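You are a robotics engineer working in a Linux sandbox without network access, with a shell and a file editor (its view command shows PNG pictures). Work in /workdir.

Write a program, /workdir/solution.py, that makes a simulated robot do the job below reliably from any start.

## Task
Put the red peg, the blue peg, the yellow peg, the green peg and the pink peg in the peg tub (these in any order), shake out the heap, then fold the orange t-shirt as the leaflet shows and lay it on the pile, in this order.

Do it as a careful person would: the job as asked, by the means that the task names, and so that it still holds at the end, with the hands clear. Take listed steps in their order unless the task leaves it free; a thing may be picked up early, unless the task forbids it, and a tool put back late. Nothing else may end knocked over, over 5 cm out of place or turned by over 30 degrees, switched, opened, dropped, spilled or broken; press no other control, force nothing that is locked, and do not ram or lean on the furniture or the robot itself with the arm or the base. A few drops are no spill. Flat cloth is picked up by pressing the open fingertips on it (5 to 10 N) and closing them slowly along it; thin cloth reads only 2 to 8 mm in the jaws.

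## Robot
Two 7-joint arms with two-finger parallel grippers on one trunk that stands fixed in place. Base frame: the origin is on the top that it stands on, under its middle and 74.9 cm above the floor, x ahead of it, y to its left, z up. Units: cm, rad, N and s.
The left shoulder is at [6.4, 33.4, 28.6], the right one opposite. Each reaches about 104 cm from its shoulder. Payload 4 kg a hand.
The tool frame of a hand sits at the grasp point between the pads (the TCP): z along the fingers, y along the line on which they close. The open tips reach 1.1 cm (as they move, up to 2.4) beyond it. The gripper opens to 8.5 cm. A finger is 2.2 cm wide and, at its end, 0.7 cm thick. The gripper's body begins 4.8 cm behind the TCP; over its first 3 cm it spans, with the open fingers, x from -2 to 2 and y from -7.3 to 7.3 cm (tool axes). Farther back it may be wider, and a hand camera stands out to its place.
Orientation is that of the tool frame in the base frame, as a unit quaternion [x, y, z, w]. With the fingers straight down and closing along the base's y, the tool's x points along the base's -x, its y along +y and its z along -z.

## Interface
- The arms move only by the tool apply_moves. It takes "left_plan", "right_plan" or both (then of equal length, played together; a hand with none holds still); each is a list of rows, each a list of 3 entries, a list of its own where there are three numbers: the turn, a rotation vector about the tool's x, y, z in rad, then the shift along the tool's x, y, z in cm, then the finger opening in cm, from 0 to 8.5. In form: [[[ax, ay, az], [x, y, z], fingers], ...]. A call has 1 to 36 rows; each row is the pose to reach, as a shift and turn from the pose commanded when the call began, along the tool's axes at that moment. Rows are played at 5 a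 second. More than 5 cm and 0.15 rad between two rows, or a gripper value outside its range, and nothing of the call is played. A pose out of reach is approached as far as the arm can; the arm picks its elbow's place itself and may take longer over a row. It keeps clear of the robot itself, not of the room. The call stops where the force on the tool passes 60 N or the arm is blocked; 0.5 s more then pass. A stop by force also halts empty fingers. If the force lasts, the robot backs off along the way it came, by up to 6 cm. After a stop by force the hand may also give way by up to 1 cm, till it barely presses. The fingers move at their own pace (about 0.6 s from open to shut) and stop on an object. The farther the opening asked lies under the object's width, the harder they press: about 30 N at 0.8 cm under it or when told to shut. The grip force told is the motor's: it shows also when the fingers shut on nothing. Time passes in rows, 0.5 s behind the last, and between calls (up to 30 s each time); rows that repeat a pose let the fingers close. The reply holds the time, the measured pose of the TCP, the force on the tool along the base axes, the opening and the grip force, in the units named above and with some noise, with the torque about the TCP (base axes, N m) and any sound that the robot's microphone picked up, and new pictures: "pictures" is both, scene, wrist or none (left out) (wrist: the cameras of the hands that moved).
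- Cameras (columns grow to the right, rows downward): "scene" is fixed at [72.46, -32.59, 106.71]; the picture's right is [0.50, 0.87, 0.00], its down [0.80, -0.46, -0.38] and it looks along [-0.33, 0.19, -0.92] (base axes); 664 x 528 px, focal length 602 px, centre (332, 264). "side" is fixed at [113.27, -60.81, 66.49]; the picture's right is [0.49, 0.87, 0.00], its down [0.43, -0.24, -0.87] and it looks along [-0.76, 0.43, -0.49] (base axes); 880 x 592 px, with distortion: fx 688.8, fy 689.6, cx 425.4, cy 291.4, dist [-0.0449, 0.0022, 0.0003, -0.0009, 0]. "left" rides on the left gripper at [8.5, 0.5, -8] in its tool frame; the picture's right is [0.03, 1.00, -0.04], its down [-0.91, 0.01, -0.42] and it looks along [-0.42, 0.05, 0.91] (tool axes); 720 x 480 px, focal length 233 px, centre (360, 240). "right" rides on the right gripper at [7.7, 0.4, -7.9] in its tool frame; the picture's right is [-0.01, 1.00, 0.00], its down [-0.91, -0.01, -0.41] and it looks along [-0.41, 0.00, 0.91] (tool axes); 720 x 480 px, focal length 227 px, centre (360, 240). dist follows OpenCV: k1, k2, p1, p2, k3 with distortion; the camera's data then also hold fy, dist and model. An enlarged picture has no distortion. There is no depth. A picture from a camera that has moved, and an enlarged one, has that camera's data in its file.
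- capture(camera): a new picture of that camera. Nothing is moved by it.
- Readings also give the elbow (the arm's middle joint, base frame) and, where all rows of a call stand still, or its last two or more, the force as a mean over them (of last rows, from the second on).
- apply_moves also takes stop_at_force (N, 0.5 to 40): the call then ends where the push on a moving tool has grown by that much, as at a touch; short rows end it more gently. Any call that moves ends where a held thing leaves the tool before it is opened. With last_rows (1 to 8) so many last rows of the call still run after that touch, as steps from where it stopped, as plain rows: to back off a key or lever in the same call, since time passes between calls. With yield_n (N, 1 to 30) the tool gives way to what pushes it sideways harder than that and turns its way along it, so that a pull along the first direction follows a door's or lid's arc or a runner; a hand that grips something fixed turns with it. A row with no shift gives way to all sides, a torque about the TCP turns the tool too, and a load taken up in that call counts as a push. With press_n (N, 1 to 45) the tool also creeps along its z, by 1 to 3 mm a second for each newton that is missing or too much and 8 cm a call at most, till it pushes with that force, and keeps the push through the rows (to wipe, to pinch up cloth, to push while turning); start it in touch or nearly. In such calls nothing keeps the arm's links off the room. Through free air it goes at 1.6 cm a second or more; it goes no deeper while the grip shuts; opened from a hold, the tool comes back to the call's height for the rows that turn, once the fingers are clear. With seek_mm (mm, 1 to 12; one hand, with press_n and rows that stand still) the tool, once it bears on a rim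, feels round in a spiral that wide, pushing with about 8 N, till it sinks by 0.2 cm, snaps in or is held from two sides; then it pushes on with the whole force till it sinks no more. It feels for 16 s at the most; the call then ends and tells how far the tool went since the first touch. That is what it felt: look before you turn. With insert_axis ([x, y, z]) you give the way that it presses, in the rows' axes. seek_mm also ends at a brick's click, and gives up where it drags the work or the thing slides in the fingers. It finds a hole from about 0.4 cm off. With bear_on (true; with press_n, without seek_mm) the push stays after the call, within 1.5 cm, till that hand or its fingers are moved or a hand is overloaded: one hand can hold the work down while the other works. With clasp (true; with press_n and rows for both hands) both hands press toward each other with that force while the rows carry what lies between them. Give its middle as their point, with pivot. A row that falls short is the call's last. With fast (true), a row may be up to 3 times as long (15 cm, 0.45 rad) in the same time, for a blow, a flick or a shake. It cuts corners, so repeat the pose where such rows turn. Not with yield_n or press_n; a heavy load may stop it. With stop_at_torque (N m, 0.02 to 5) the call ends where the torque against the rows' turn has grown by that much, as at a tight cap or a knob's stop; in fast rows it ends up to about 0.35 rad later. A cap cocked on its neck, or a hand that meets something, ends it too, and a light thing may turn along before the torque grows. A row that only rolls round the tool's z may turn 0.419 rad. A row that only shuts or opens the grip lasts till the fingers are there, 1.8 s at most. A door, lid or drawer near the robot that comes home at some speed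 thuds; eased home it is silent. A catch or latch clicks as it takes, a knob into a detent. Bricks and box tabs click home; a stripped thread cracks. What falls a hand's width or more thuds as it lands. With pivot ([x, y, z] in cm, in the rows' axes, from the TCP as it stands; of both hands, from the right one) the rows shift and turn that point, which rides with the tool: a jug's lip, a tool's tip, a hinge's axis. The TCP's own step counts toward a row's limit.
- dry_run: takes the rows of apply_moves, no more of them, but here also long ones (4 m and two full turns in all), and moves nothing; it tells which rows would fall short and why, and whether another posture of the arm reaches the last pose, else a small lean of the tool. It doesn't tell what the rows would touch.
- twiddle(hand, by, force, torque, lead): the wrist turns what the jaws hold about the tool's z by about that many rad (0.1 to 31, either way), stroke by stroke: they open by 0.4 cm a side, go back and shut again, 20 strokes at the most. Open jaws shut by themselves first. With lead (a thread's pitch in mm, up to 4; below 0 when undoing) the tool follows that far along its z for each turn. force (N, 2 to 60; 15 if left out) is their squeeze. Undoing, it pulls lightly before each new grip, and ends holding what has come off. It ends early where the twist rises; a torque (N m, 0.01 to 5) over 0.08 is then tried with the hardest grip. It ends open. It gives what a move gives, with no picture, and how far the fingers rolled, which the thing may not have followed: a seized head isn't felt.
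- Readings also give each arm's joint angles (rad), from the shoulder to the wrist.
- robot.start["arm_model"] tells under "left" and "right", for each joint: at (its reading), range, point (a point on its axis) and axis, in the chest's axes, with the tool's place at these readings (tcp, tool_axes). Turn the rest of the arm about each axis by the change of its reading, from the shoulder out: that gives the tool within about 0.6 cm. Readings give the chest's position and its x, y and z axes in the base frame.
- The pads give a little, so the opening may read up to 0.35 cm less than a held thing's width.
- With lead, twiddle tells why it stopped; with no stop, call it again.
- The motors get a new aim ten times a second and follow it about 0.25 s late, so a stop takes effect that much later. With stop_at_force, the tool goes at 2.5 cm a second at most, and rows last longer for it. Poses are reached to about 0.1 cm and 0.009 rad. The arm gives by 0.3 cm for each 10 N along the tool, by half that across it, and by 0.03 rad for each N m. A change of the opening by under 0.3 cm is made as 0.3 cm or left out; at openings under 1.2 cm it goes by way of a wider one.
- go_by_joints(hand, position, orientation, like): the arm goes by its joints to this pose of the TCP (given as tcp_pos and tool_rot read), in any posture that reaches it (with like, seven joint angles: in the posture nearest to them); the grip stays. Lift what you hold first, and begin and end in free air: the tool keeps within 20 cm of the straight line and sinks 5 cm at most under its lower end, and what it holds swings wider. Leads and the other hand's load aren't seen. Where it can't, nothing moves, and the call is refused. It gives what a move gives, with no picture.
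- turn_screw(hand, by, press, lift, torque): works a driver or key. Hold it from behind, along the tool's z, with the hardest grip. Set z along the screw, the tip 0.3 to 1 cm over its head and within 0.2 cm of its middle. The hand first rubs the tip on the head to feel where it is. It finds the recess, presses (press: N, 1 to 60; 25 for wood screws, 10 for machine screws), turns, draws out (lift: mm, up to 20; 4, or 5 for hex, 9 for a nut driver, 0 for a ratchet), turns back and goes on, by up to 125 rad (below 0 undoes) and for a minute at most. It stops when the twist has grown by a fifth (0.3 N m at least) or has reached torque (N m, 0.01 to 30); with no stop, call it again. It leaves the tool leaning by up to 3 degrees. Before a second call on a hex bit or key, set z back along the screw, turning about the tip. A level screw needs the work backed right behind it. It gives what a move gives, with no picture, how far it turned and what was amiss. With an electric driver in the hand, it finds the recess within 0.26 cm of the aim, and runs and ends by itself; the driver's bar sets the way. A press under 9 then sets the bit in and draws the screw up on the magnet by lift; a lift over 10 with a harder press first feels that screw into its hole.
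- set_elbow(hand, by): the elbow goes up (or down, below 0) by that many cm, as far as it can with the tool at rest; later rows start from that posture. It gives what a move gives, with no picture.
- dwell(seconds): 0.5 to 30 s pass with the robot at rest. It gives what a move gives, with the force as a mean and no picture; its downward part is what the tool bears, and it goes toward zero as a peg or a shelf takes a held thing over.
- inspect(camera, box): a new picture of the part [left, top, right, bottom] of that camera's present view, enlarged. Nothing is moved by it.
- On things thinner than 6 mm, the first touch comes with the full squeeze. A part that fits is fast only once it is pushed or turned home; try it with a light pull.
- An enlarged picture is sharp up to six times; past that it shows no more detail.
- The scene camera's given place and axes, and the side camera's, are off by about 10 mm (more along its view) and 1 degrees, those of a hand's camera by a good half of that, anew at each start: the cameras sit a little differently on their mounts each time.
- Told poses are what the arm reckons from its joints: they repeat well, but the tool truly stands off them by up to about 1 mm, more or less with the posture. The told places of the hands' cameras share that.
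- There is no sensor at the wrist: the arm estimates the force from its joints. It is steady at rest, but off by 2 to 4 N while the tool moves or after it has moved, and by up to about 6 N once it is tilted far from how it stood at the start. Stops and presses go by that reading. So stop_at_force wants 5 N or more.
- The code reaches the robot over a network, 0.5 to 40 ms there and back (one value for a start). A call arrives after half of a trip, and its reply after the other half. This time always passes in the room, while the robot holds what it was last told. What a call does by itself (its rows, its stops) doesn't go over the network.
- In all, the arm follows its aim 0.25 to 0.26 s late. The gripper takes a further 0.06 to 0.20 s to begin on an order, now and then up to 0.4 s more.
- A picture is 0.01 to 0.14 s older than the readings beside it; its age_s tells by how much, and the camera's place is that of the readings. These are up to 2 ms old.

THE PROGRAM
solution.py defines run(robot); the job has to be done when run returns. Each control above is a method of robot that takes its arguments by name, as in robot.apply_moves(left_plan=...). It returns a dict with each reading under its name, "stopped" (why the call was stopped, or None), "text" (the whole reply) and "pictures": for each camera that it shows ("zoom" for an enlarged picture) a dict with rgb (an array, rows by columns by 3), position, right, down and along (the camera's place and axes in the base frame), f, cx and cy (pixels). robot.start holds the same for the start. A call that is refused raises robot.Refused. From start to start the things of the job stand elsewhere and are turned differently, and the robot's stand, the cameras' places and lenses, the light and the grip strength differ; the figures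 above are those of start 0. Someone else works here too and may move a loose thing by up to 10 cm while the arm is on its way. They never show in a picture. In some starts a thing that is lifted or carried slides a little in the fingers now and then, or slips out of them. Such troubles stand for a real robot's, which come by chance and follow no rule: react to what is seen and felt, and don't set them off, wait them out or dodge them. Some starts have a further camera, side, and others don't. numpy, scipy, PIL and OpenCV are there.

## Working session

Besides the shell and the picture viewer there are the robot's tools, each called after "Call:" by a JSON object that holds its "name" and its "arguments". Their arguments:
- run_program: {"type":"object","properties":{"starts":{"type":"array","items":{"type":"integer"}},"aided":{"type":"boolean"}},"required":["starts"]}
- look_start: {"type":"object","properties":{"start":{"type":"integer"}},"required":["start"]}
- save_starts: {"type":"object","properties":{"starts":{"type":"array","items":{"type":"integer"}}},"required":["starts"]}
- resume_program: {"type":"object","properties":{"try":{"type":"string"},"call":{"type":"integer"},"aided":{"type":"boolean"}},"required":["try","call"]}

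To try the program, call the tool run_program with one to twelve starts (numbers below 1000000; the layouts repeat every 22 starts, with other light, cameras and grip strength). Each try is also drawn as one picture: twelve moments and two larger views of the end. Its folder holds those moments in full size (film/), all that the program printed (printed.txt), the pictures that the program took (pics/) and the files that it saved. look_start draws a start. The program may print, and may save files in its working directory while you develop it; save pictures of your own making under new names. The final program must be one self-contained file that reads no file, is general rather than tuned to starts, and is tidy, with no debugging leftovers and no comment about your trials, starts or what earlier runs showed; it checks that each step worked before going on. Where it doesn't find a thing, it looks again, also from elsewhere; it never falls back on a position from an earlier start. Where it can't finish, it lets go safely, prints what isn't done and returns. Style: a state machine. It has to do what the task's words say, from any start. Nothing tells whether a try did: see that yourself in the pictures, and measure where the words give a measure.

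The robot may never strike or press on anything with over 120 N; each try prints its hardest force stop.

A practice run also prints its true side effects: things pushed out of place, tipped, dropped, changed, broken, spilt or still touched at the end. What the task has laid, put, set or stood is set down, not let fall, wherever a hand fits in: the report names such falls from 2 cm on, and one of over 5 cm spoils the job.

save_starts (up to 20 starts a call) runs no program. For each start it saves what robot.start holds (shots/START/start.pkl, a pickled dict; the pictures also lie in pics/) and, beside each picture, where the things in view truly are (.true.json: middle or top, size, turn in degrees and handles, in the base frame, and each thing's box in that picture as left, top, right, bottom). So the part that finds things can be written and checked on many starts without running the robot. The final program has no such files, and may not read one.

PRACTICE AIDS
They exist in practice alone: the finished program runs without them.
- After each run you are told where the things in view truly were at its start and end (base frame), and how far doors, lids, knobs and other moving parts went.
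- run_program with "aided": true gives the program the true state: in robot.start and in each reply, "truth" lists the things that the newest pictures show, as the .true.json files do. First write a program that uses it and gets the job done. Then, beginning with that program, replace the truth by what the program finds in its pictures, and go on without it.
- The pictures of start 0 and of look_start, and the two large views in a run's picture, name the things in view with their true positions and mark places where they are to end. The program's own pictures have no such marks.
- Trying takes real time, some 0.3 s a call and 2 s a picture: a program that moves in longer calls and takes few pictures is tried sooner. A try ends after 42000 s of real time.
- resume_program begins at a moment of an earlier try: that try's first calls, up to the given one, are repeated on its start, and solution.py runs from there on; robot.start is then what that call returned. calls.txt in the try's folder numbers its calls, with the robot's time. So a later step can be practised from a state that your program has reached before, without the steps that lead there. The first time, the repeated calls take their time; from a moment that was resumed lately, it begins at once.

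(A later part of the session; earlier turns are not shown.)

```bash
cd /workdir && cat dev/src/20_view* dev/src/22_eyes* dev/src/25_room*
```

```text
# ---------------------------------------------------------------- pictures

class Grid:
    """Square cells on the table, indexed [ahead, left] in a frame at their middle."""

    def __init__(self, frame, size, cell):
        self.frame, self.cell = frame, cell
        self.shape = tuple(int(round(s / cell)) for s in size)
        self.middle = (np.array(self.shape) - 1) / 2
        self.xy = self.place(np.stack(np.indices(self.shape), -1))

    def place(self, index):
        return self.frame.world((np.asarray(index) - self.middle) * self.cell)

    def index(self, xy):
        return self.frame.local(np.asarray(xy)[..., :2]) / self.cell + self.middle

    def at(self, cells, xy):
        index = np.clip(np.rint(self.index(xy)), 0, np.array(self.shape) - 1).astype(int)
        return cells[index[..., 0], index[..., 1]]

    def area(self, mask):
        return np.count_nonzero(mask) * self.cell ** 2

    def depth(self, mask):
        """How far each cell lies inside the mask; below zero outside it."""
        inner, outer = (cv2.distanceTransform(m.astype(np.uint8), cv2.DIST_L2, 5) for m in (mask, ~mask))
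        return (np.minimum(inner, 1e4) - np.minimum(outer, 1e4)) * self.cell

    def opened(self, mask, radius):
        return self.depth(self.depth(mask) > radius) >= -radius

    def closed(self, mask, radius):
        return self.depth(self.depth(mask) >= -radius) > radius

    def blobs(self, mask, least):
        """The mask's connected parts of at least that area, the largest first."""
        _, labels, stats, _ = cv2.connectedComponentsWithStats(mask.astype(np.uint8), connectivity=4)
        areas = stats[1:, cv2.CC_STAT_AREA] * self.cell ** 2
        return [labels == k + 1 for k in np.argsort(-areas) if areas[k] >= least]

    def convex(self, mask):
        hull = cv2.convexHull(cv2.findNonZero(mask.astype(np.uint8)))
        return cv2.fillConvexPoly(np.zeros(self.shape, np.uint8), hull, 1) > 0

    def box(self, frame, size):
        return (np.abs(frame.local(self.xy)) <= np.asarray(size) / 2).all(-1)

    def rectangle(self, mask):
        """The tightest rectangle round the mask: a frame along its longer side, and its size."""
        a, b, c, _ = self.place(cv2.boxPoints(cv2.minAreaRect(np.argwhere(mask).astype(np.float32))))
        long, short = sorted((b - a, c - b), key=norm, reverse=True)
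        return Frame((a + c) / 2, float(angle_of(long))), np.array([norm(long), norm(short)]) + self.cell


class View:
    """One picture. Its tones are log(red/green), log(blue/green) and log(green), less the table's."""

    def __init__(self, picture, hand, tint=None):
        self.hand = hand
        self.rgb = np.ascontiguousarray(picture["rgb"], np.uint8)
        self.position = np.asarray(picture["position"], float)
        self.axes = np.array([picture["right"], picture["down"], picture["along"]], float)
        self.told = self.position, self.axes
        self.focal = float(picture["f"])
        self.centre = np.array([picture["cx"], picture["cy"]]) - 0.5
        red, green, blue = cv2.split(cv2.log(cv2.GaussianBlur(self.rgb.astype(np.float32), (0, 0), 0.7) + 4))
        self.tones = cv2.merge([red - green, blue - green, green])
        self.tint = self._table_tone(self._main_tint() if tint is None else tint)
        self.tones -= self.tint.astype(np.float32)

    def _main_tint(self):
        """The greenest of the colours that cover much of the space before the robot."""
        tones = self.sample(xyz(np.stack(np.mgrid[0:100, -45:50], -1), 0.0)).reshape(-1, 3)
        tones = tones[tones[:, 2] > 4.1]
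        edges = np.arange(-0.6, 0.3, 0.01)
        counts = ndimage.gaussian_filter(np.histogram2d(tones[:, 0], tones[:, 1], [edges, edges])[0], 1.5)
        peaks = np.argwhere((counts == ndimage.maximum_filter(counts, 7)) & (counts >= 0.3 * counts.max()))
        return np.array([*edges[peaks[0]], 5.2])

    def _table_tone(self, guess):
        tones = self.tones[::5, ::5].reshape(-1, 3)
        tones = tones[(norm(tones[:, :2] - guess[:2]) < 0.04) & (tones[:, 2] > 4.1)]
        return np.median(tones, 0) if len(tones) > 300 else guess

    def corrected(self, errors):
        """Apply this camera's shift (cm) and turn (degrees) from where it is told to be."""
        error, (position, axes) = errors[HANDS.index(self.hand)], self.told
        self.position = position + error[:3] @ axes
        self.axes = Rotation.from_rotvec(np.radians(error[3:])).as_matrix() @ axes
        return self

    def marks(self):
        """Rays, in the camera's axes, to spots that can be told apart, and their descriptions."""
        sift = cv2.SIFT_create(1200, contrastThreshold=0.015)
        spots, looks = sift.detectAndCompute(cv2.cvtColor(self.rgb, cv2.COLOR_RGB2GRAY), None)
        return unit(xyz((np.reshape([spot.pt for spot in spots], (-1, 2)) - 0.25 - self.centre) / self.focal, 1.0)), looks

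    def pixels(self, points):
        seen = (points - self.position) @ self.axes.T
        flat = seen[..., :2] / np.maximum(seen[..., 2:], 0.5)
        return np.clip(flat * self.focal + self.centre, -9, 9999).astype(np.float32)

    def sample(self, points):
        """The tones at a sheet of points; not a number where they are out of the picture."""
        return cv2.remap(self.tones, self.pixels(points), None, cv2.INTER_LINEAR,
                         borderMode=cv2.BORDER_CONSTANT, borderValue=(np.nan,) * 3)


WHITE = np.array([0.13, 0.06])


def is_table(tones):
    return (np.hypot(tones[..., 0], 0.7 * tones[..., 1]) < 0.06) & (np.abs(tones[..., 2] + 0.25) < 0.6)


def is_pale(tones):
    return (np.hypot(tones[..., 0] - WHITE[0], 0.7 * (tones[..., 1] - WHITE[1])) < 0.11) & ~is_table(tones)


def is_lit(tones):
    return tones[..., 2] > -0.8


def hue_and_strength(tones):
    colour = tones[..., :2] - WHITE
    return np.degrees(angle_of(colour)), norm(colour)


def is_orange(tones):
    hue, _ = hue_and_strength(tones)
    return (tones[..., 0] > 0.36) & (hue > -62) & (hue < 2)


class Eyes:
    """The hand cameras, with what their own pictures tell of how they sit on their brackets."""

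    def __init__(self, arms):
        self.arms = arms
        self.tint = dict.fromkeys(HANDS)
        self.error = np.zeros((2, 6))

    def take(self, hand):
        view = View(self.arms.call("capture", camera=hand)["pictures"][hand], hand, self.tint[hand])
        self.tint[hand] = view.tint if self.tint[hand] is None else self.tint[hand]
        return view.corrected(self.error)

    def enlarge(self, view, points):
        """A sharper picture of the part of a view that shows the points."""
        pixels, size = view.pixels(points), view.rgb.shape[1::-1]
        low, high = np.clip(pixels.min(0) - 8, 0, size), np.clip(pixels.max(0) + 8, 0, size)
        reply = self.arms.call("inspect", camera=view.hand, box=[int(v) for v in (*low, *high)])
        return View(reply["pictures"]["zoom"], view.hand, view.tint).corrected(self.error)

    def calibrate(self, views):
        """Shift and turn each camera on its bracket till the rays to marks seen in two views meet."""
        marks = [view.marks() for view in views]
        pairs = [(i, j, *marks[i][0][best.queryIdx], *marks[j][0][best.trainIdx])
                 for i, j in itertools.combinations(range(len(views)), 2) if min(len(marks[i][0]), len(marks[j][0])) > 2
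                 for best, second in cv2.BFMatcher().knnMatch(marks[i][1], marks[j][1], k=2)
                 if best.distance < 0.8 * second.distance]

        def misses(error, pairs):
            for view in views:
                view.corrected(error.reshape(2, 6))
            places, axes = np.array([v.position for v in views]), np.array([v.axes for v in views])
            i, j = pairs[:, :2].astype(int).T
            a, b = np.einsum("ni,nij->nj", pairs[:, 2:5], axes[i]), np.einsum("ni,nij->nj", pairs[:, 5:], axes[j])
            base, normal = places[j] - places[i], np.cross(a, b)
            depths = np.stack([(np.cross(base, ray) * normal).sum(1) for ray in (b, a)], 1) / (norm(normal)[:, None] ** 2 + 1e-9)
            sound = (depths.min(1) > 18) & (depths.max(1) < 250) & (norm(normal) > 0.1)
            return views[0].focal * (base * unit(normal)).sum(1) / (norm(depths) + 1e-9), sound

        def residuals(error, scale):
            miss = misses(error, pairs)[0]
            return np.r_[np.sign(miss) * np.sqrt(np.log1p((miss / scale) ** 2)), error / 0.6]

        pairs = np.reshape(pairs, (-1, 8))
        miss, sound = misses(self.error, pairs)
        pairs = pairs[sound & (np.abs(miss) < 12)]
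        for scale in (3.0, 1.0, 0.4) if len(pairs) > 60 else ():
            self.error = least_squares(residuals, self.error.ravel(), args=(scale,)).x.reshape(2, 6)
        for view in views:
            view.corrected(self.error)


# ---------------------------------------------------------------- the things on the table

LEAFLET, LEAFLET_TOP, LEAFLET_RIDGE = (42.0, 19.3), 26.5, 3.7
PILE_BOARD, PILE, PILE_TOP, FULL_PILE_TOP = (26.0, 21.0), (22.9, 18.9), 5.1, 9.5
PEG_BOARD, BOARD_TOP = (32.0, 17.0), 0.9
TUB, TUB_FLOOR, TUB_TOP = (14.0, 11.0), 1.3, 4.5
PEG_LENGTH, PEG_TOP = 7.4, 1.2
# Each peg's hue, and by how much its colour stands out at the least.
PEG_COLOURS = {"red": (-3, 0.3), "pink": (27, 0.17), "blue": (130, 0.33), "green": (-148, 0.3), "yellow": (-84, 0.16)}
POSTS = ((0.0, 0.0), (6.0, 33.0), (6.0, -33.0))


def fit_rectangle(grid, inside, outside, size, angles):
    """The frame in which a rectangle best covers `inside` and is ringed by `outside`, and how well."""
    cells = np.rint(np.asarray(size)[::-1] / grid.cell / 2 - 0.5).astype(int) * 2 + 1
    wider = cells + 2 * round(2.0 / grid.cell)
    maps = np.dstack([inside, outside]).astype(np.float32)
    fits = []
    for angle in angles:
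        turn = cv2.getRotationMatrix2D(tuple(grid.middle[::-1]), -math.degrees(angle - grid.frame.angle), 1)
        turned = cv2.warpAffine(maps, turn, grid.shape[::-1])
        core, whole = (cv2.boxFilter(turned, -1, tuple(map(int, n)), normalize=False, borderType=cv2.BORDER_CONSTANT)
                       for n in (cells, wider))
        score = core[..., 0] / cells.prod() + 0.5 * (whole - core)[..., 1] / (wider.prod() - cells.prod())
        best = np.argwhere(score >= score.max() - 1e-3)
        best = best[norm(best - best[0]) * grid.cell < 4].mean(0)
        fits.append((Frame(Frame(grid.frame.origin, angle).world((best - grid.middle) * grid.cell), angle),
                     score.max() / 1.5))
    return max(fits, key=lambda fit: fit[1])


class Room:
    """The table and what stands on it."""

    def __init__(self):
        self.grid = Grid(Frame(np.array([45.0, 0.0]), 0.0), (190, 190), 1.0)
        self.table = -0.4
        self.top = np.ones(self.grid.shape, bool)
        self.bare = self.top
        self.leaflet = self.pile = self.board = self.tub = self.heap = None
        self.update()

    def survey(self, views):
        """Find the table's top, and each thing by the patch of the top that it hides in every view."""
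        grid = self.grid

        def share(test, height):
            tones = [view.sample(xyz(grid.xy, self.table + height)) for view in views]
            return sum(test(t) & is_lit(t) for t in tones) / np.maximum(sum(is_lit(t) for t in tones), 1)

        green = share(is_table, 0.0)
        parts = grid.blobs(grid.opened(green > 0.55, 2.0), 150)
        if not parts:
            return False
        joined = grid.blobs(grid.closed(np.any(parts, 0), 3.0) | grid.opened(green > 0.2, 2.0), 150)[0]
        self.top = grid.box(*grid.rectangle(np.any(parts, 0) & joined))
        self.bare = grid.opened(green > 0, 1.5) & self.top
        hidden = self.top & ~self.bare
        heaps = grid.blobs((share(is_orange, 2.0) > 0.7) & hidden, 60)
        self.heap = grid.xy[heaps[0]].mean(0) if heaps else None
        pale, heap = share(is_pale, 3.5), heaps[0] if heaps else 0
        looks = {PEG_BOARD: 1 - 0.25 * pale, PILE_BOARD: 0.75 + 0.25 * pale, LEAFLET: 0.75 + 0.25 * pale}

        def explain(left, sizes):
            choices = [(0.0, {})]
            for size in sizes:
                frame, score = fit_rectangle(grid, left * looks[size], self.bare, size, np.radians(np.arange(0, 180, 4)))
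                if score > 0.6:
                    rest, frames = explain(left * ~grid.box(frame, size), sizes - {size})
                    choices.append((score + rest, {size: frame, **frames}))
            return max(choices, key=lambda choice: choice[0])

        self.board, self.pile, self.leaflet = map(explain(hidden * (1 - 0.5 * heap), set(looks))[1].get, looks)
        if self.leaflet:
            self.leaflet = self._fit_leaflet(views)
        if self.board:
            ends = [Frame(self.board.world((s * 10.0, 0)), self.board.angle + math.pi / 2) for s in (1, -1)]
            self.tub = max(ends, key=lambda end: pale[grid.box(end, TUB)].mean())
        self.update()
        return all(thing is not None for thing in (self.leaflet, self.pile, self.board, self.heap))

    def _fit_leaflet(self, views):
        """The frame, near the one found, in which the least of the table shows through the leaflet's edges."""
        gable = np.array([(0, -LEAFLET[1] / 2, 0), (0, LEAFLET_RIDGE, LEAFLET_TOP), (0, LEAFLET[1] / 2, 0)])
        near, far = (gable + (end * LEAFLET[0] / 2, 0, self.table) for end in (-1, 1))
        edges = np.linspace(np.r_[near, near[:2], far[:2]], np.r_[far, near[1:], far[1:]], 12).reshape(-1, 3)
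        frames = [Frame(self.leaflet.world((u, v)), self.leaflet.angle + deg(turn) + flip) for u, v, turn, flip
                  in itertools.product(range(-7, 8), range(-3, 4), (-4, -2, 0, 2, 4), (0, math.pi))]
        points = np.array([xyz(frame.world(edges[:, :2]), edges[:, 2]) for frame in frames])
        return frames[np.argmin(sum(is_table(view.sample(points)).sum(1) for view in views)
                                + [0.3 * norm(frame.origin - self.leaflet.origin) for frame in frames])]

    @contextmanager
    def without_pile(self):
        """Leave the pile out of the maps while moves of the pile itself are planned."""
        self.update(with_pile=False)
        try:
            yield
        finally:
            self.update()

    def update(self, with_pile=True):
        """Work out the heights of things, the distances from them and the space left for cloth."""
        grid = self.grid
        self.floor = np.zeros(grid.shape)
        if self.board:
            self.floor[grid.box(self.board, PEG_BOARD)] = BOARD_TOP
        self.heights = np.zeros(grid.shape)
        if self.pile and with_pile:
            self.heights[grid.box(self.pile, PILE_BOARD)] = BOARD_TOP
            self.heights[grid.box(self.pile, PILE)] = FULL_PILE_TOP
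        if self.tub:
            self.heights[grid.box(self.tub, TUB)] = TUB_TOP
        if self.leaflet:
            side, half = self.leaflet.local(grid.xy)[..., 1], LEAFLET[1] / 2 + 1
            roof = np.interp(side, [-half, LEAFLET_RIDGE - 1, LEAFLET_RIDGE + 1, half], [1, LEAFLET_TOP, LEAFLET_TOP, 1])
            self.heights = np.where(grid.box(self.leaflet, np.add(LEAFLET, 1)), roof, self.heights)
        posts = np.min([norm(grid.xy - post) for post in POSTS], 0)
        self.clear = np.minimum(grid.depth(self.heights == 0), posts - 6.0)
        self.inland = grid.depth(self.top)
        self.levels = np.array([h for h in np.arange(2.0, LEAFLET_TOP + 1, 2.5) if (self.heights >= h).any()])
        self.gaps = np.dstack([np.zeros(grid.shape + (0,))] + [over(grid.depth(self.heights < h), 0.5) for h in self.levels])

    def distance(self, points):
        """How far points are from the things on the table and from the trunk."""
        rise = over(points[..., 2:] - self.table - self.levels)
        things = np.hypot(self.grid.at(self.gaps, points), rise).min(-1, initial=99.0)
        return np.minimum(things, norm(points[..., :2]) - np.where(points[..., 2] < 14, 5.5, 3.5))

    def surface(self, xy):
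        """The height of what cloth would lie on at these places."""
        tops = ((self.board, PEG_BOARD, BOARD_TOP), (self.pile, PILE_BOARD, BOARD_TOP), (self.pile, PILE, PILE_TOP))
        return self.table + np.max([top * (np.abs(frame.local(xy)) < np.add(size, 0.4) / 2).all(-1) for frame, size, top in tops], 0)

    def highest(self, xy, within):
        """The height of the tallest thing near any of these places."""
        near = self.grid.at(self.gaps, xy).reshape(-1, len(self.levels) or 1).min(0, initial=99.0) < within
        return self.table + max([0.0, *self.levels[near[:len(self.levels)]]])


def find_pile(view, room):
    """The pile's frame, pointing to its collar; None if it does not show."""
    grid = Grid(room.pile, (56, 56), 0.25)
    tones = view.sample(xyz(grid.xy, room.table + PILE_TOP - 0.8))
    cream = is_pale(tones) & (tones[..., 2] > -0.25)
    patches = grid.blobs(grid.opened(grid.closed(cream, 0.5), 2.0), 200)
    if not patches:
        return None
    patch = min(patches, key=lambda p: norm(grid.xy[p].mean(0) - room.pile.origin))
    cream &= norm(tones[..., :2] - np.median(tones[patch], 0)[:2]) < 0.06
    frame = room.pile
    for turns in (np.arange(-36, 37, 6), np.arange(-4, 5)):
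        frame, score = fit_rectangle(grid, cream, ~cream, np.subtract(PILE, 1.2), frame.angle + np.radians(turns))
    if score < 0.75:
        return None
    shade = cv2.morphologyEx(cv2.GaussianBlur(np.nan_to_num(tones[..., 2]), (0, 0), 1.5), cv2.MORPH_BLACKHAT,
                             np.ones((17, 17), np.uint8))
    return max((replace(frame, angle=frame.angle + a) for a in (0, math.pi)),
               key=lambda f: shade[grid.box(replace(f, origin=f.world((6.5, 0))), (7, 11))].mean())


def find_tub(view, room):
    """The tub's frame, along its longer side; None if it does not show."""
    grid = Grid(room.tub, (40, 40), 0.2)
    tones = view.sample(xyz(grid.xy, room.table + TUB_TOP))
    wood = (tones[..., 0] > 0.14) & (tones[..., 0] < 0.36) & is_lit(tones) & grid.box(room.board, PEG_BOARD)
    if grid.area(wood) < 20:
        return None
    steel = is_pale(tones) & is_lit(tones) & (tones[..., 1] > np.percentile(tones[wood, 1], 30) + 0.11)
    steel = ndimage.binary_fill_holes(grid.closed(grid.opened(steel, 0.25), 0.8))
    unsure = ~steel & (~is_lit(tones) | (hue_and_strength(tones)[1] > 0.45))
    frame = room.tub
    for turns in (np.arange(-90, 90, 6), np.arange(-4, 5)):
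        frame, score = fit_rectangle(grid, steel + 0.6 * unsure, ~steel, TUB, frame.angle + np.radians(turns))
    return frame if score > 0.8 else None


def find_board(view, room):
    """The peg board's frame, more exactly than the survey gave it."""
    grid = Grid(room.board, (56, 42), 0.2)
    tones = view.sample(xyz(grid.xy, room.table + BOARD_TOP))
    wood, frame = (tones[..., 0] > 0.1) & (tones[..., 2] > -0.45), room.board
    for turns in (np.arange(-12, 13, 3), np.arange(-2, 2.1, 0.5)):
        frame, score = fit_rectangle(grid, wood | grid.box(room.tub, np.subtract(TUB, 2)), ~wood, PEG_BOARD,
                                     frame.angle + np.radians(turns))
    return frame if score > 0.75 else room.board


@dataclass
class Peg:
    colour: str
    frame: Frame
    foot: float
    length: float


def find_pegs(view, room, grid):
    """The best match outside the tub for each peg: a narrow patch that has more of its colour than what is round it."""
    tones = view.sample(xyz(grid.xy, room.table + 1.3))
    colours = np.nan_to_num(tones[..., :2] - WHITE).astype(np.float32)
    usable = (tones[..., 2] + np.maximum(over(tones[..., 0]), tones[..., 1]) > -0.75) & (room.grid.at(room.inland, grid.xy) > -2)
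    usable &= ~grid.box(room.leaflet, LEAFLET) & ~grid.box(room.tub, TUB) & (norm(grid.xy - room.heap) > 14)
    wood = colours[usable & grid.box(room.board, PEG_BOARD)]
    wood = np.median(wood, 0) if len(wood) * grid.cell ** 2 > 40 else np.zeros(2)
    disc = cv2.getStructuringElement(cv2.MORPH_ELLIPSE, (round(1.8 / grid.cell) * 2 + 1,) * 2)
    found = []
    for colour, (hue, least) in PEG_COLOURS.items():
        rise = cv2.morphologyEx(over(colours @ along(deg(hue)), over(wood @ along(deg(hue)))), cv2.MORPH_TOPHAT, disc)
        rise *= usable & (unit(colours) @ along(deg(hue)) > 0.7)
        for patch in grid.blobs(grid.closed(rise > 0.6 * least, 0.4), 2.5):
            peak = np.percentile(rise[patch], 85)
            blob = grid.blobs(grid.closed(patch & (rise > 0.45 * peak), 0.4), 0)[0]
            frame, size = grid.rectangle(blob)
            tone = np.median(colours[patch & (rise >= peak)], 0)
            off = abs(wrap(angle_of(tone) - deg(hue)))
            fits = 3.5 < size[0] < 9.8 and 0.8 < size[1] < 3.6 and room.grid.at(room.top, frame.origin)
            if fits and peak > least and off < deg(30):
                spread = grid.xy[blob] - grid.xy[blob].mean(0)
                frame.angle = float(angle_of(np.linalg.eigh(spread.T @ spread)[1][:, 1]))
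                frame.origin = frame.world((0, frame.local(grid.xy[grid.convex(blob)].mean(0))[1]))
                levels = room.surface(frame.world([(-3, 0), (0, 0), (3, 0)]))
                foot = float(max(levels[1], levels[::2].mean()))
                scale = (view.position[2] - foot - 0.6 * PEG_TOP) / (view.position[2] - room.table - 1.3)
                frame.origin = view.position[:2] + (frame.origin - view.position[:2]) * scale
                doubt = abs(size[0] - PEG_LENGTH) + 5 * off + 2 * abs(math.log(norm(tone) / (0.42 if colour == "pink" else 0.75)))
                found.append((doubt, Peg(colour, frame, foot, size[0])))
    pegs = {}
    for _, peg in sorted(found, key=lambda match: match[0]):
        if peg.colour not in pegs and all((np.abs(p.frame.local(peg.frame.origin)) > (3, 1)).any() for p in pegs.values()):
            pegs[peg.colour] = peg
    return pegs


def peg_grip(peg, others, room):
    """Where along a peg to grip it, how wide, and from what level, so that the fingers come down on nothing else."""
    grips = []
    for shift, opening in itertools.product(np.arange(-2.4, 2.5, 0.8), (4.0, 3.0)):
        beside = np.linspace(0.9, opening / 2 + 1.0, 4)
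        fingers = peg.frame.world(list(itertools.product(shift + np.array([-1.4, 0, 1.4]), np.r_[beside, -beside])))
        level = max(peg.foot, room.surface(fingers).max())
        things = [(room.tub, TUB)] + [(other.frame, (PEG_LENGTH, 1.9)) for other in others]
        blocked = sum((np.abs(frame.local(fingers)) < np.divide(size, 2)).all(-1).sum() for frame, size in things)
        grips.append((4 * (level - peg.foot) + 0.5 * abs(shift) + 0.6 * (opening < 4) + 0.7 * blocked, shift, opening, level))
    return min(grips)[1:]
```

```bash
cd /workdir && cat dev/src/30_shirt* dev/src/35_layout*
```

```text
# ---------------------------------------------------------------- the shirt

# The flat shirt in its own frame: from the middle of the hem toward the collar, and to the left.
HEM, ARMPIT, LOWER_CUFF, CUFF, SHOULDER_TIP, NECK = (
    np.array(p) for p in ((0, 15.6), (25.3, 15.6), (24.2, 18.3), (33.3, 23.0), (37.8, 15.4), (41.8, 5.4)))
MIRROR = np.array([1.0, -1.0])
HALF_OUTLINE = np.array([HEM, ARMPIT, LOWER_CUFF, CUFF, SHOULDER_TIP, (39.8, 9.0), NECK, (40.3, 2.0)])
OUTLINE = np.concatenate([HALF_OUTLINE, HALF_OUTLINE[::-1] * MIRROR])
BODY = np.array([HEM, SHOULDER_TIP, SHOULDER_TIP * MIRROR, HEM * MIRROR])
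DIAGONAL = 51.0


def walk(polygon, step):
    """Points at even steps round a polygon, and the way inward from each."""
    closed = np.r_[polygon, polygon[:1]]
    gone = np.r_[0, np.cumsum(norm(np.diff(closed, axis=0)))]
    points = np.stack([np.interp(np.arange(0, gone[-1], step), gone, c) for c in closed.T], -1)
    forward = unit(np.roll(points, -1, 0) - np.roll(points, 1, 0))
    return points, across(forward) * np.sign((across(points) * forward).sum())


RIM, RIM_INWARD = walk(OUTLINE, 1.0)
RIM_STITCHED = (RIM[:, 0] < 0.1) | (np.abs(RIM[:, 1]) > LOWER_CUFF[1]) & (RIM[:, 0] < CUFF[0])


@dataclass
class Spot:
    """A place to pinch the cloth, and the way into the cloth from there."""
    at: np.ndarray
    inward: np.ndarray
    opening: float = 4.2
    slack: float = deg(90)
    thickness: float = 0.0
    lean: np.ndarray = None

    @property
    def bite(self):
        """Where the fingers meet."""
        return self.at + 0.3 * self.opening * self.inward


class Shirt:
    """The shirt as it lies in one view."""

    def __init__(self, view, room, grid, height=0.5):
        self.grid = grid
        self.tones = view.sample(xyz(grid.xy, room.table + height))
        hue, strength = hue_and_strength(self.tones)
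        allowed = room.grid.at((room.heights <= FULL_PILE_TOP) & (room.inland > -0.5), grid.xy)
        if room.leaflet:
            allowed &= ~grid.box(room.leaflet, np.subtract(LEAFLET, 3))
        orange = grid.opened(is_orange(self.tones) & (self.tones[..., 2] > -2.2) & allowed, 0.3)
        yellow = (np.abs(hue + 78) < 20) & (strength > 0.45) & (self.tones[..., 2] > -0.3) & allowed
        parts = grid.blobs(grid.closed(orange, 0.5), 60)
        self.found = bool(parts)
        if self.found:
            self.sun = yellow & grid.closed(parts[0], 4.0)
            self.mask = ndimage.binary_fill_holes(grid.blobs(grid.closed(parts[0] | self.sun, 0.5), 60)[0])
            self.points, self.face_up = grid.xy[self.mask], grid.area(self.sun) > 3
            self.centre, self.area = self.points.mean(0), grid.area(self.mask)
            edge = cv2.findContours(self.mask.astype(np.uint8), cv2.RETR_EXTERNAL, cv2.CHAIN_APPROX_NONE)[0][0]
            self.outline = grid.place(edge[:, 0, ::-1])

    def stitching(self, points, inward):
        """How clearly a line of stitches runs beside the outline at each of its points, from 0 to 1."""
        depths, beside = np.arange(0.5, 2.5, 0.1), np.arange(-1.5, 1.6, 0.25)
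        patch = points[:, None, None] + depths[:, None, None] * inward[:, None, None] + beside[:, None] * across(inward)[:, None, None]
        light = ndimage.uniform_filter1d(np.nan_to_num(self.grid.at(self.tones[..., 2], patch)).mean(2), 3, 0, mode="wrap")
        groove = np.minimum(light[:, :-8], light[:, 8:]) - light[:, 4:-4]
        return np.clip((groove.max(1) - 0.025) / 0.035, 0, 1) * (np.ptp(light, axis=1) < 0.22)

    def match(self):
        """The frame in which the flat shirt's rim follows the most of this outline, and how well at each point."""
        points, inward = walk(ndimage.gaussian_filter1d(self.outline, 3, 0, mode="wrap"), 1.0)
        stitched, grid = self.stitching(points, inward), Grid(Frame(self.centre, 0.0), (90, 90), 0.5)
        nearest = cKDTree(points).query(grid.xy)[1]
        angle = (angle_of(inward[::3])[:, None] - angle_of(RIM_INWARD)).ravel()

        def turned(local):
            return local[..., :1] * along(angle)[:, None] + local[..., 1:] * across(along(angle))[:, None]

        origin = np.repeat(points[::3], len(RIM), 0) - turned(np.tile(RIM, (len(points[::3]), 1))[:, None])[:, 0]
        for spread, count in ((1.5, 300), (1.2, 100), (1.0, 30), (0.9, 10), (0.9, 1)):
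            arm = turned(RIM)
            near = grid.at(nearest, origin[:, None] + arm)
            gap = points[near] - origin[:, None] - arm
            follows = np.exp(-0.5 * (norm(gap) / spread) ** 2) * over((inward[near] * turned(RIM_INWARD)).sum(-1)) ** 4
            astray = norm(origin + 21 * along(angle) - self.centre)
            score = (follows * np.where(RIM_STITCHED, 0.5 + 1.5 * stitched[near], 1 - 0.6 * stitched[near])).sum(1) - astray
            best = np.argsort(-score)[:count]
            normal, weight = inward[near[best]], follows[best]
            slopes = np.dstack([normal, (across(arm[best]) * normal).sum(-1)])
            step = np.linalg.solve(np.einsum("hn,hni,hnj->hij", weight, slopes, slopes) + np.eye(3),
                                   np.einsum("hn,hni->hi", weight * (gap[best] * normal).sum(-1), slopes)[..., None])[..., 0]
            origin, angle = origin[best] + step[:, :2], angle[best] + step[:, 2]
        return Frame(origin[0], float(angle[0])), weight[0]

    def spot(self, point, inset=1.6):
        """A pinch a little way in from a point of the outline."""
        inward = unit(self.points[norm(self.points - point) < 5].mean(0) - point)
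        return Spot(point + inset * inward, inward)

    def farthest(self, point):
        return self.outline[np.argmax(norm(self.outline - point))]

    def nearest(self, point):
        return self.outline[np.argmin(norm(self.outline - point))]

    def collar(self, frame):
        """The two tips of the collar, in the shirt's frame."""
        local = frame.local(self.outline)
        return np.array([local[np.argmax(local[:, 0] - 0.05 * (local[:, 1] - side * NECK[1]) ** 2)] for side in (1, -1)])

    def covers(self, frame, ahead, left):
        """The share of a stretch of a frame that lies under the cloth."""
        return self.grid.at(self.mask, frame.world(list(itertools.product(range(*ahead), range(*left))))).mean()

    def outermost(self, direction):
        return self.outline[np.argmax(self.outline @ direction)]

    def corners(self, frame, angle):
        """The outermost points at that angle to the left and to the right of a frame's direction."""
        return np.array([self.outermost(along(frame.angle + side * angle)) for side in (1, -1)])

    def edge(self, start, direction):
        """Where the cloth ends on the way from a point within it."""
        ray = start + np.arange(0, 40, 0.1)[:, None] * direction
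        return ray[np.argmin(self.grid.at(self.mask, ray))]

    def rectangle(self, angle):
        """The rectangle that follows the straight parts of the outline, pointing about that way, and its size."""
        frame = Frame(self.centre, angle + wrap(self.grid.rectangle(self.mask)[0].angle - angle, math.pi / 2))
        for _ in range(2):
            spans = np.linspace(-0.33, 0.33, 9)[:, None] * np.ptp(frame.local(self.outline), axis=0)
            left, right = (frame.local([self.edge(frame.world((v, 0)), s * frame.left) for v in spans[:, 0]]) for s in (1, -1))
            top, bottom = (frame.local([self.edge(frame.world((0, u)), s * frame.ahead) for u in spans[:, 1]]) for s in (1, -1))
            high, low = np.array([top[:, 0].max(), left[:, 1].mean()]), np.array([bottom[:, 0].mean(), right[:, 1].mean()])
            frame = Frame(frame.world((high + low) / 2), frame.angle + np.polyfit(*(left + right).T, 1)[0])
        return frame, high - low

    def sticks_out(self, frame, size):
        """How far the cloth stands out beyond a rectangle."""
        return (np.abs(frame.local(self.outline)) - size / 2).max()


class Places:
    """Many frames on the table, so that the costs of all can be worked out at once."""

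    def __init__(self, origin, angle):
        self.origin, self.angle = np.reshape(origin, (-1, 2)), np.ravel(angle)
        self.ahead = along(self.angle)

    @classmethod
    def roomy(cls, room, outline):
        """The frames within reach in which cloth of this outline has the most room."""
        xy = room.grid.xy[::2, ::2][((room.clear > 0) & (room.inland > 0))[::2, ::2]]
        xy = xy[(xy[:, 0] > 0) & (norm(xy) < 96)]
        every = cls(np.repeat(xy, 36, 0), np.tile(np.radians(np.arange(0, 360, 10)), len(xy)))
        cost = every.crowding(room, outline) + sum(every.one_hand(point) for point in outline[::len(outline) // 4])
        best = np.argsort(cost)[:4000]
        return cls(every.origin[best], every.angle[best])

    def at(self, local, height=0.0):
        return xyz(self.origin + local[0] * self.ahead + local[1] * across(self.ahead), height)

    def crowding(self, room, outline):
        """The cost of too little room for this outline."""
        trouble = 0.2 * over(3.0, room.clear) ** 2 + 0.2 * over(2.5, room.inland) ** 2 + 0.4 * room.floor
        trouble += 0.03 * over(7.0, np.minimum(room.clear, room.inland))
        rim = walk(outline, 5.0)[0]
        return sum(room.grid.at(trouble, self.at(p)) for p in [*rim, *(rim[::3] + rim.mean(0)) / 2, rim.mean(0)])

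    def one_hand(self, *points):
        return np.min([sum(strain(hand, self.at(p)) for p in points) for hand in HANDS], 0)

    def two_hands(self, local, side, height=0.0):
        """The strain with the left hand at a local point, mirrored if `side` is -1, and the right one opposite."""
        return pair_strain(self.at((local[0], side * local[1]), height), self.at((local[0], -side * local[1]), height))

    def frame(self, k):
        return Frame(self.origin[k], float(self.angle[k]))

    def best(self, cost):
        return float(np.min(cost)), self.frame(np.argmin(cost))

    def few(self, cost, count):
        """The best frames that differ from each other, with their costs."""
        cost = np.array(cost, float)
        for _ in range(count):
            least, frame = self.best(cost)
            yield least, frame
            cost[norm(self.origin - frame.origin) / 7 + np.abs(wrap(self.angle - frame.angle)) / deg(28) < 1] += 1000


FOLDED, CARRY = (22.3, 18.0), 6.4
STYLE = 'sweep'  # DEV
ANOTHER_LAY = 3.0


def pile_holds():
    """The pairs of points, in the pile's frame, at which the left and the right hand could clasp its board."""
    for axis, side, offset in itertools.product((0, 1), (1, -1), (-1, 0, 1)):
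        out, beside = np.eye(2)[axis], np.eye(2)[1 - axis]
        yield offset * (PILE_BOARD[1 - axis] / 2 - 3.5) * beside + np.outer([side, -side], out) * (PILE_BOARD[axis] / 2 + 1.0)


class Layout:
    """Where the shirt is best folded, and where the pile should stand while the shirt is laid on it.

    A side of 1 means that the left hand works on the left of the frame in question.
    """

    def __init__(self, room):
        self.room = room
        self.stands = self.pile_stands(30)
        places = Places.roomy(room, OUTLINE)
        cost = self.folding(places) + places.crowding(room, OUTLINE)
        self.benches = {side: places.best(cost + places.two_hands(HEM, side) + places.two_hands((42, 14), side, 44))
                        for side in (1, -1)}
        self.middle = min(self.benches.values(), key=lambda bench: bench[0])[1].world((20, 0))

    def pile_stands(self, count, avoid=()):
        """Good places to slide the pile to without meeting certain points, with their cost and the hands' side there."""
        room, pile = self.room, self.room.pile
        x, y, turn = (a.ravel() for a in np.mgrid[-42:43:3, -42:43:3, -90:91:15])
        stands, start = Places(pile.origin + np.c_[x, y], pile.angle + np.radians(turn)), Places(pile.origin, pile.angle)
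        halfway = Places((stands.origin + pile.origin) / 2, (stands.angle + pile.angle) / 2)
        board = Frame(np.zeros(2), 0.0).corners(np.add(PILE_BOARD, 4))
        sliding = np.min([sum(pair_strain(p.at(left), p.at(right)) for p in (start, stands)) for left, right in pile_holds()], 0)
        with room.without_pile():
            sliding = 0.5 * sliding + 2 * (stands.crowding(room, board) + halfway.crowding(room, board))
        for point, places in itertools.product(avoid, (stands, halfway)):
            offset = np.abs([((point - places.origin) * axis).sum(1) for axis in (places.ahead, across(places.ahead))])
            sliding += 100 * (offset.T < np.add(PILE_BOARD, 5) / 2).all(1)
        sliding = np.where(np.hypot(x, y) + np.abs(turn) > 0, sliding + 1.0 + 0.03 * np.hypot(x, y) + 0.008 * np.abs(turn), 0)
        laying = {side: sum(stands.two_hands((v, CARRY), side, z) for v, z in ((14, 30), (-9, 6))) for side in (1, -1)}
        return [(cost, stand, side) for side in laying for cost, stand in stands.few(sliding + 2 * laying[side], count)]

    def in_the_way(self, stand, points):
        """Whether the pile would meet any of these points (the last axis but one) on its way to a stand."""
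        pile = self.room.pile
        if stand.near(pile):
            return np.zeros(points.shape[:-2], bool)
        frames = (stand, Frame((stand.origin + pile.origin) / 2, (stand.angle + pile.angle) / 2))
        return np.any([(np.abs(f.local(points)) < np.add(PILE_BOARD, 4) / 2).all(-1).any(-1) for f in frames], 0)

    def folding(self, places, outline=OUTLINE):
        """The cost of folding the shirt in these frames and of taking it to the pile from there."""
        cost = places.crowding(self.room, outline)
        for point, mirror in itertools.product((HEM, SHOULDER_TIP), (1, MIRROR)):
            cost += 0.5 * places.one_hand(point * mirror, (point[0], 0))
        cost += 2 * np.min([places.two_hands((1, 6), s) + places.two_hands((36, 6), s) for s in (1, -1)], 0)
        packet = np.stack([places.at(p)[:, :2] for p in itertools.product((18, 30, 42), (-10, 0, 10))], 1)
        lifting = {side: 2 * places.two_hands((20, CARRY), -side) for side in (1, -1)}
        return cost + np.min([more + lifting[side] + 30 * self.in_the_way(stand, packet)
                              for more, stand, side in self.stands], 0)

    def moving_on(self, places):
        """The cost of taking the shirt by its hem from these frames to a better one, and of folding it there."""
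        return ANOTHER_LAY + np.min([places.two_hands(HEM, side) + cost for side, (cost, _) in self.benches.items()], 0)

    def spreading(self, places):
        return np.minimum(self.folding(places), self.moving_on(places))
```

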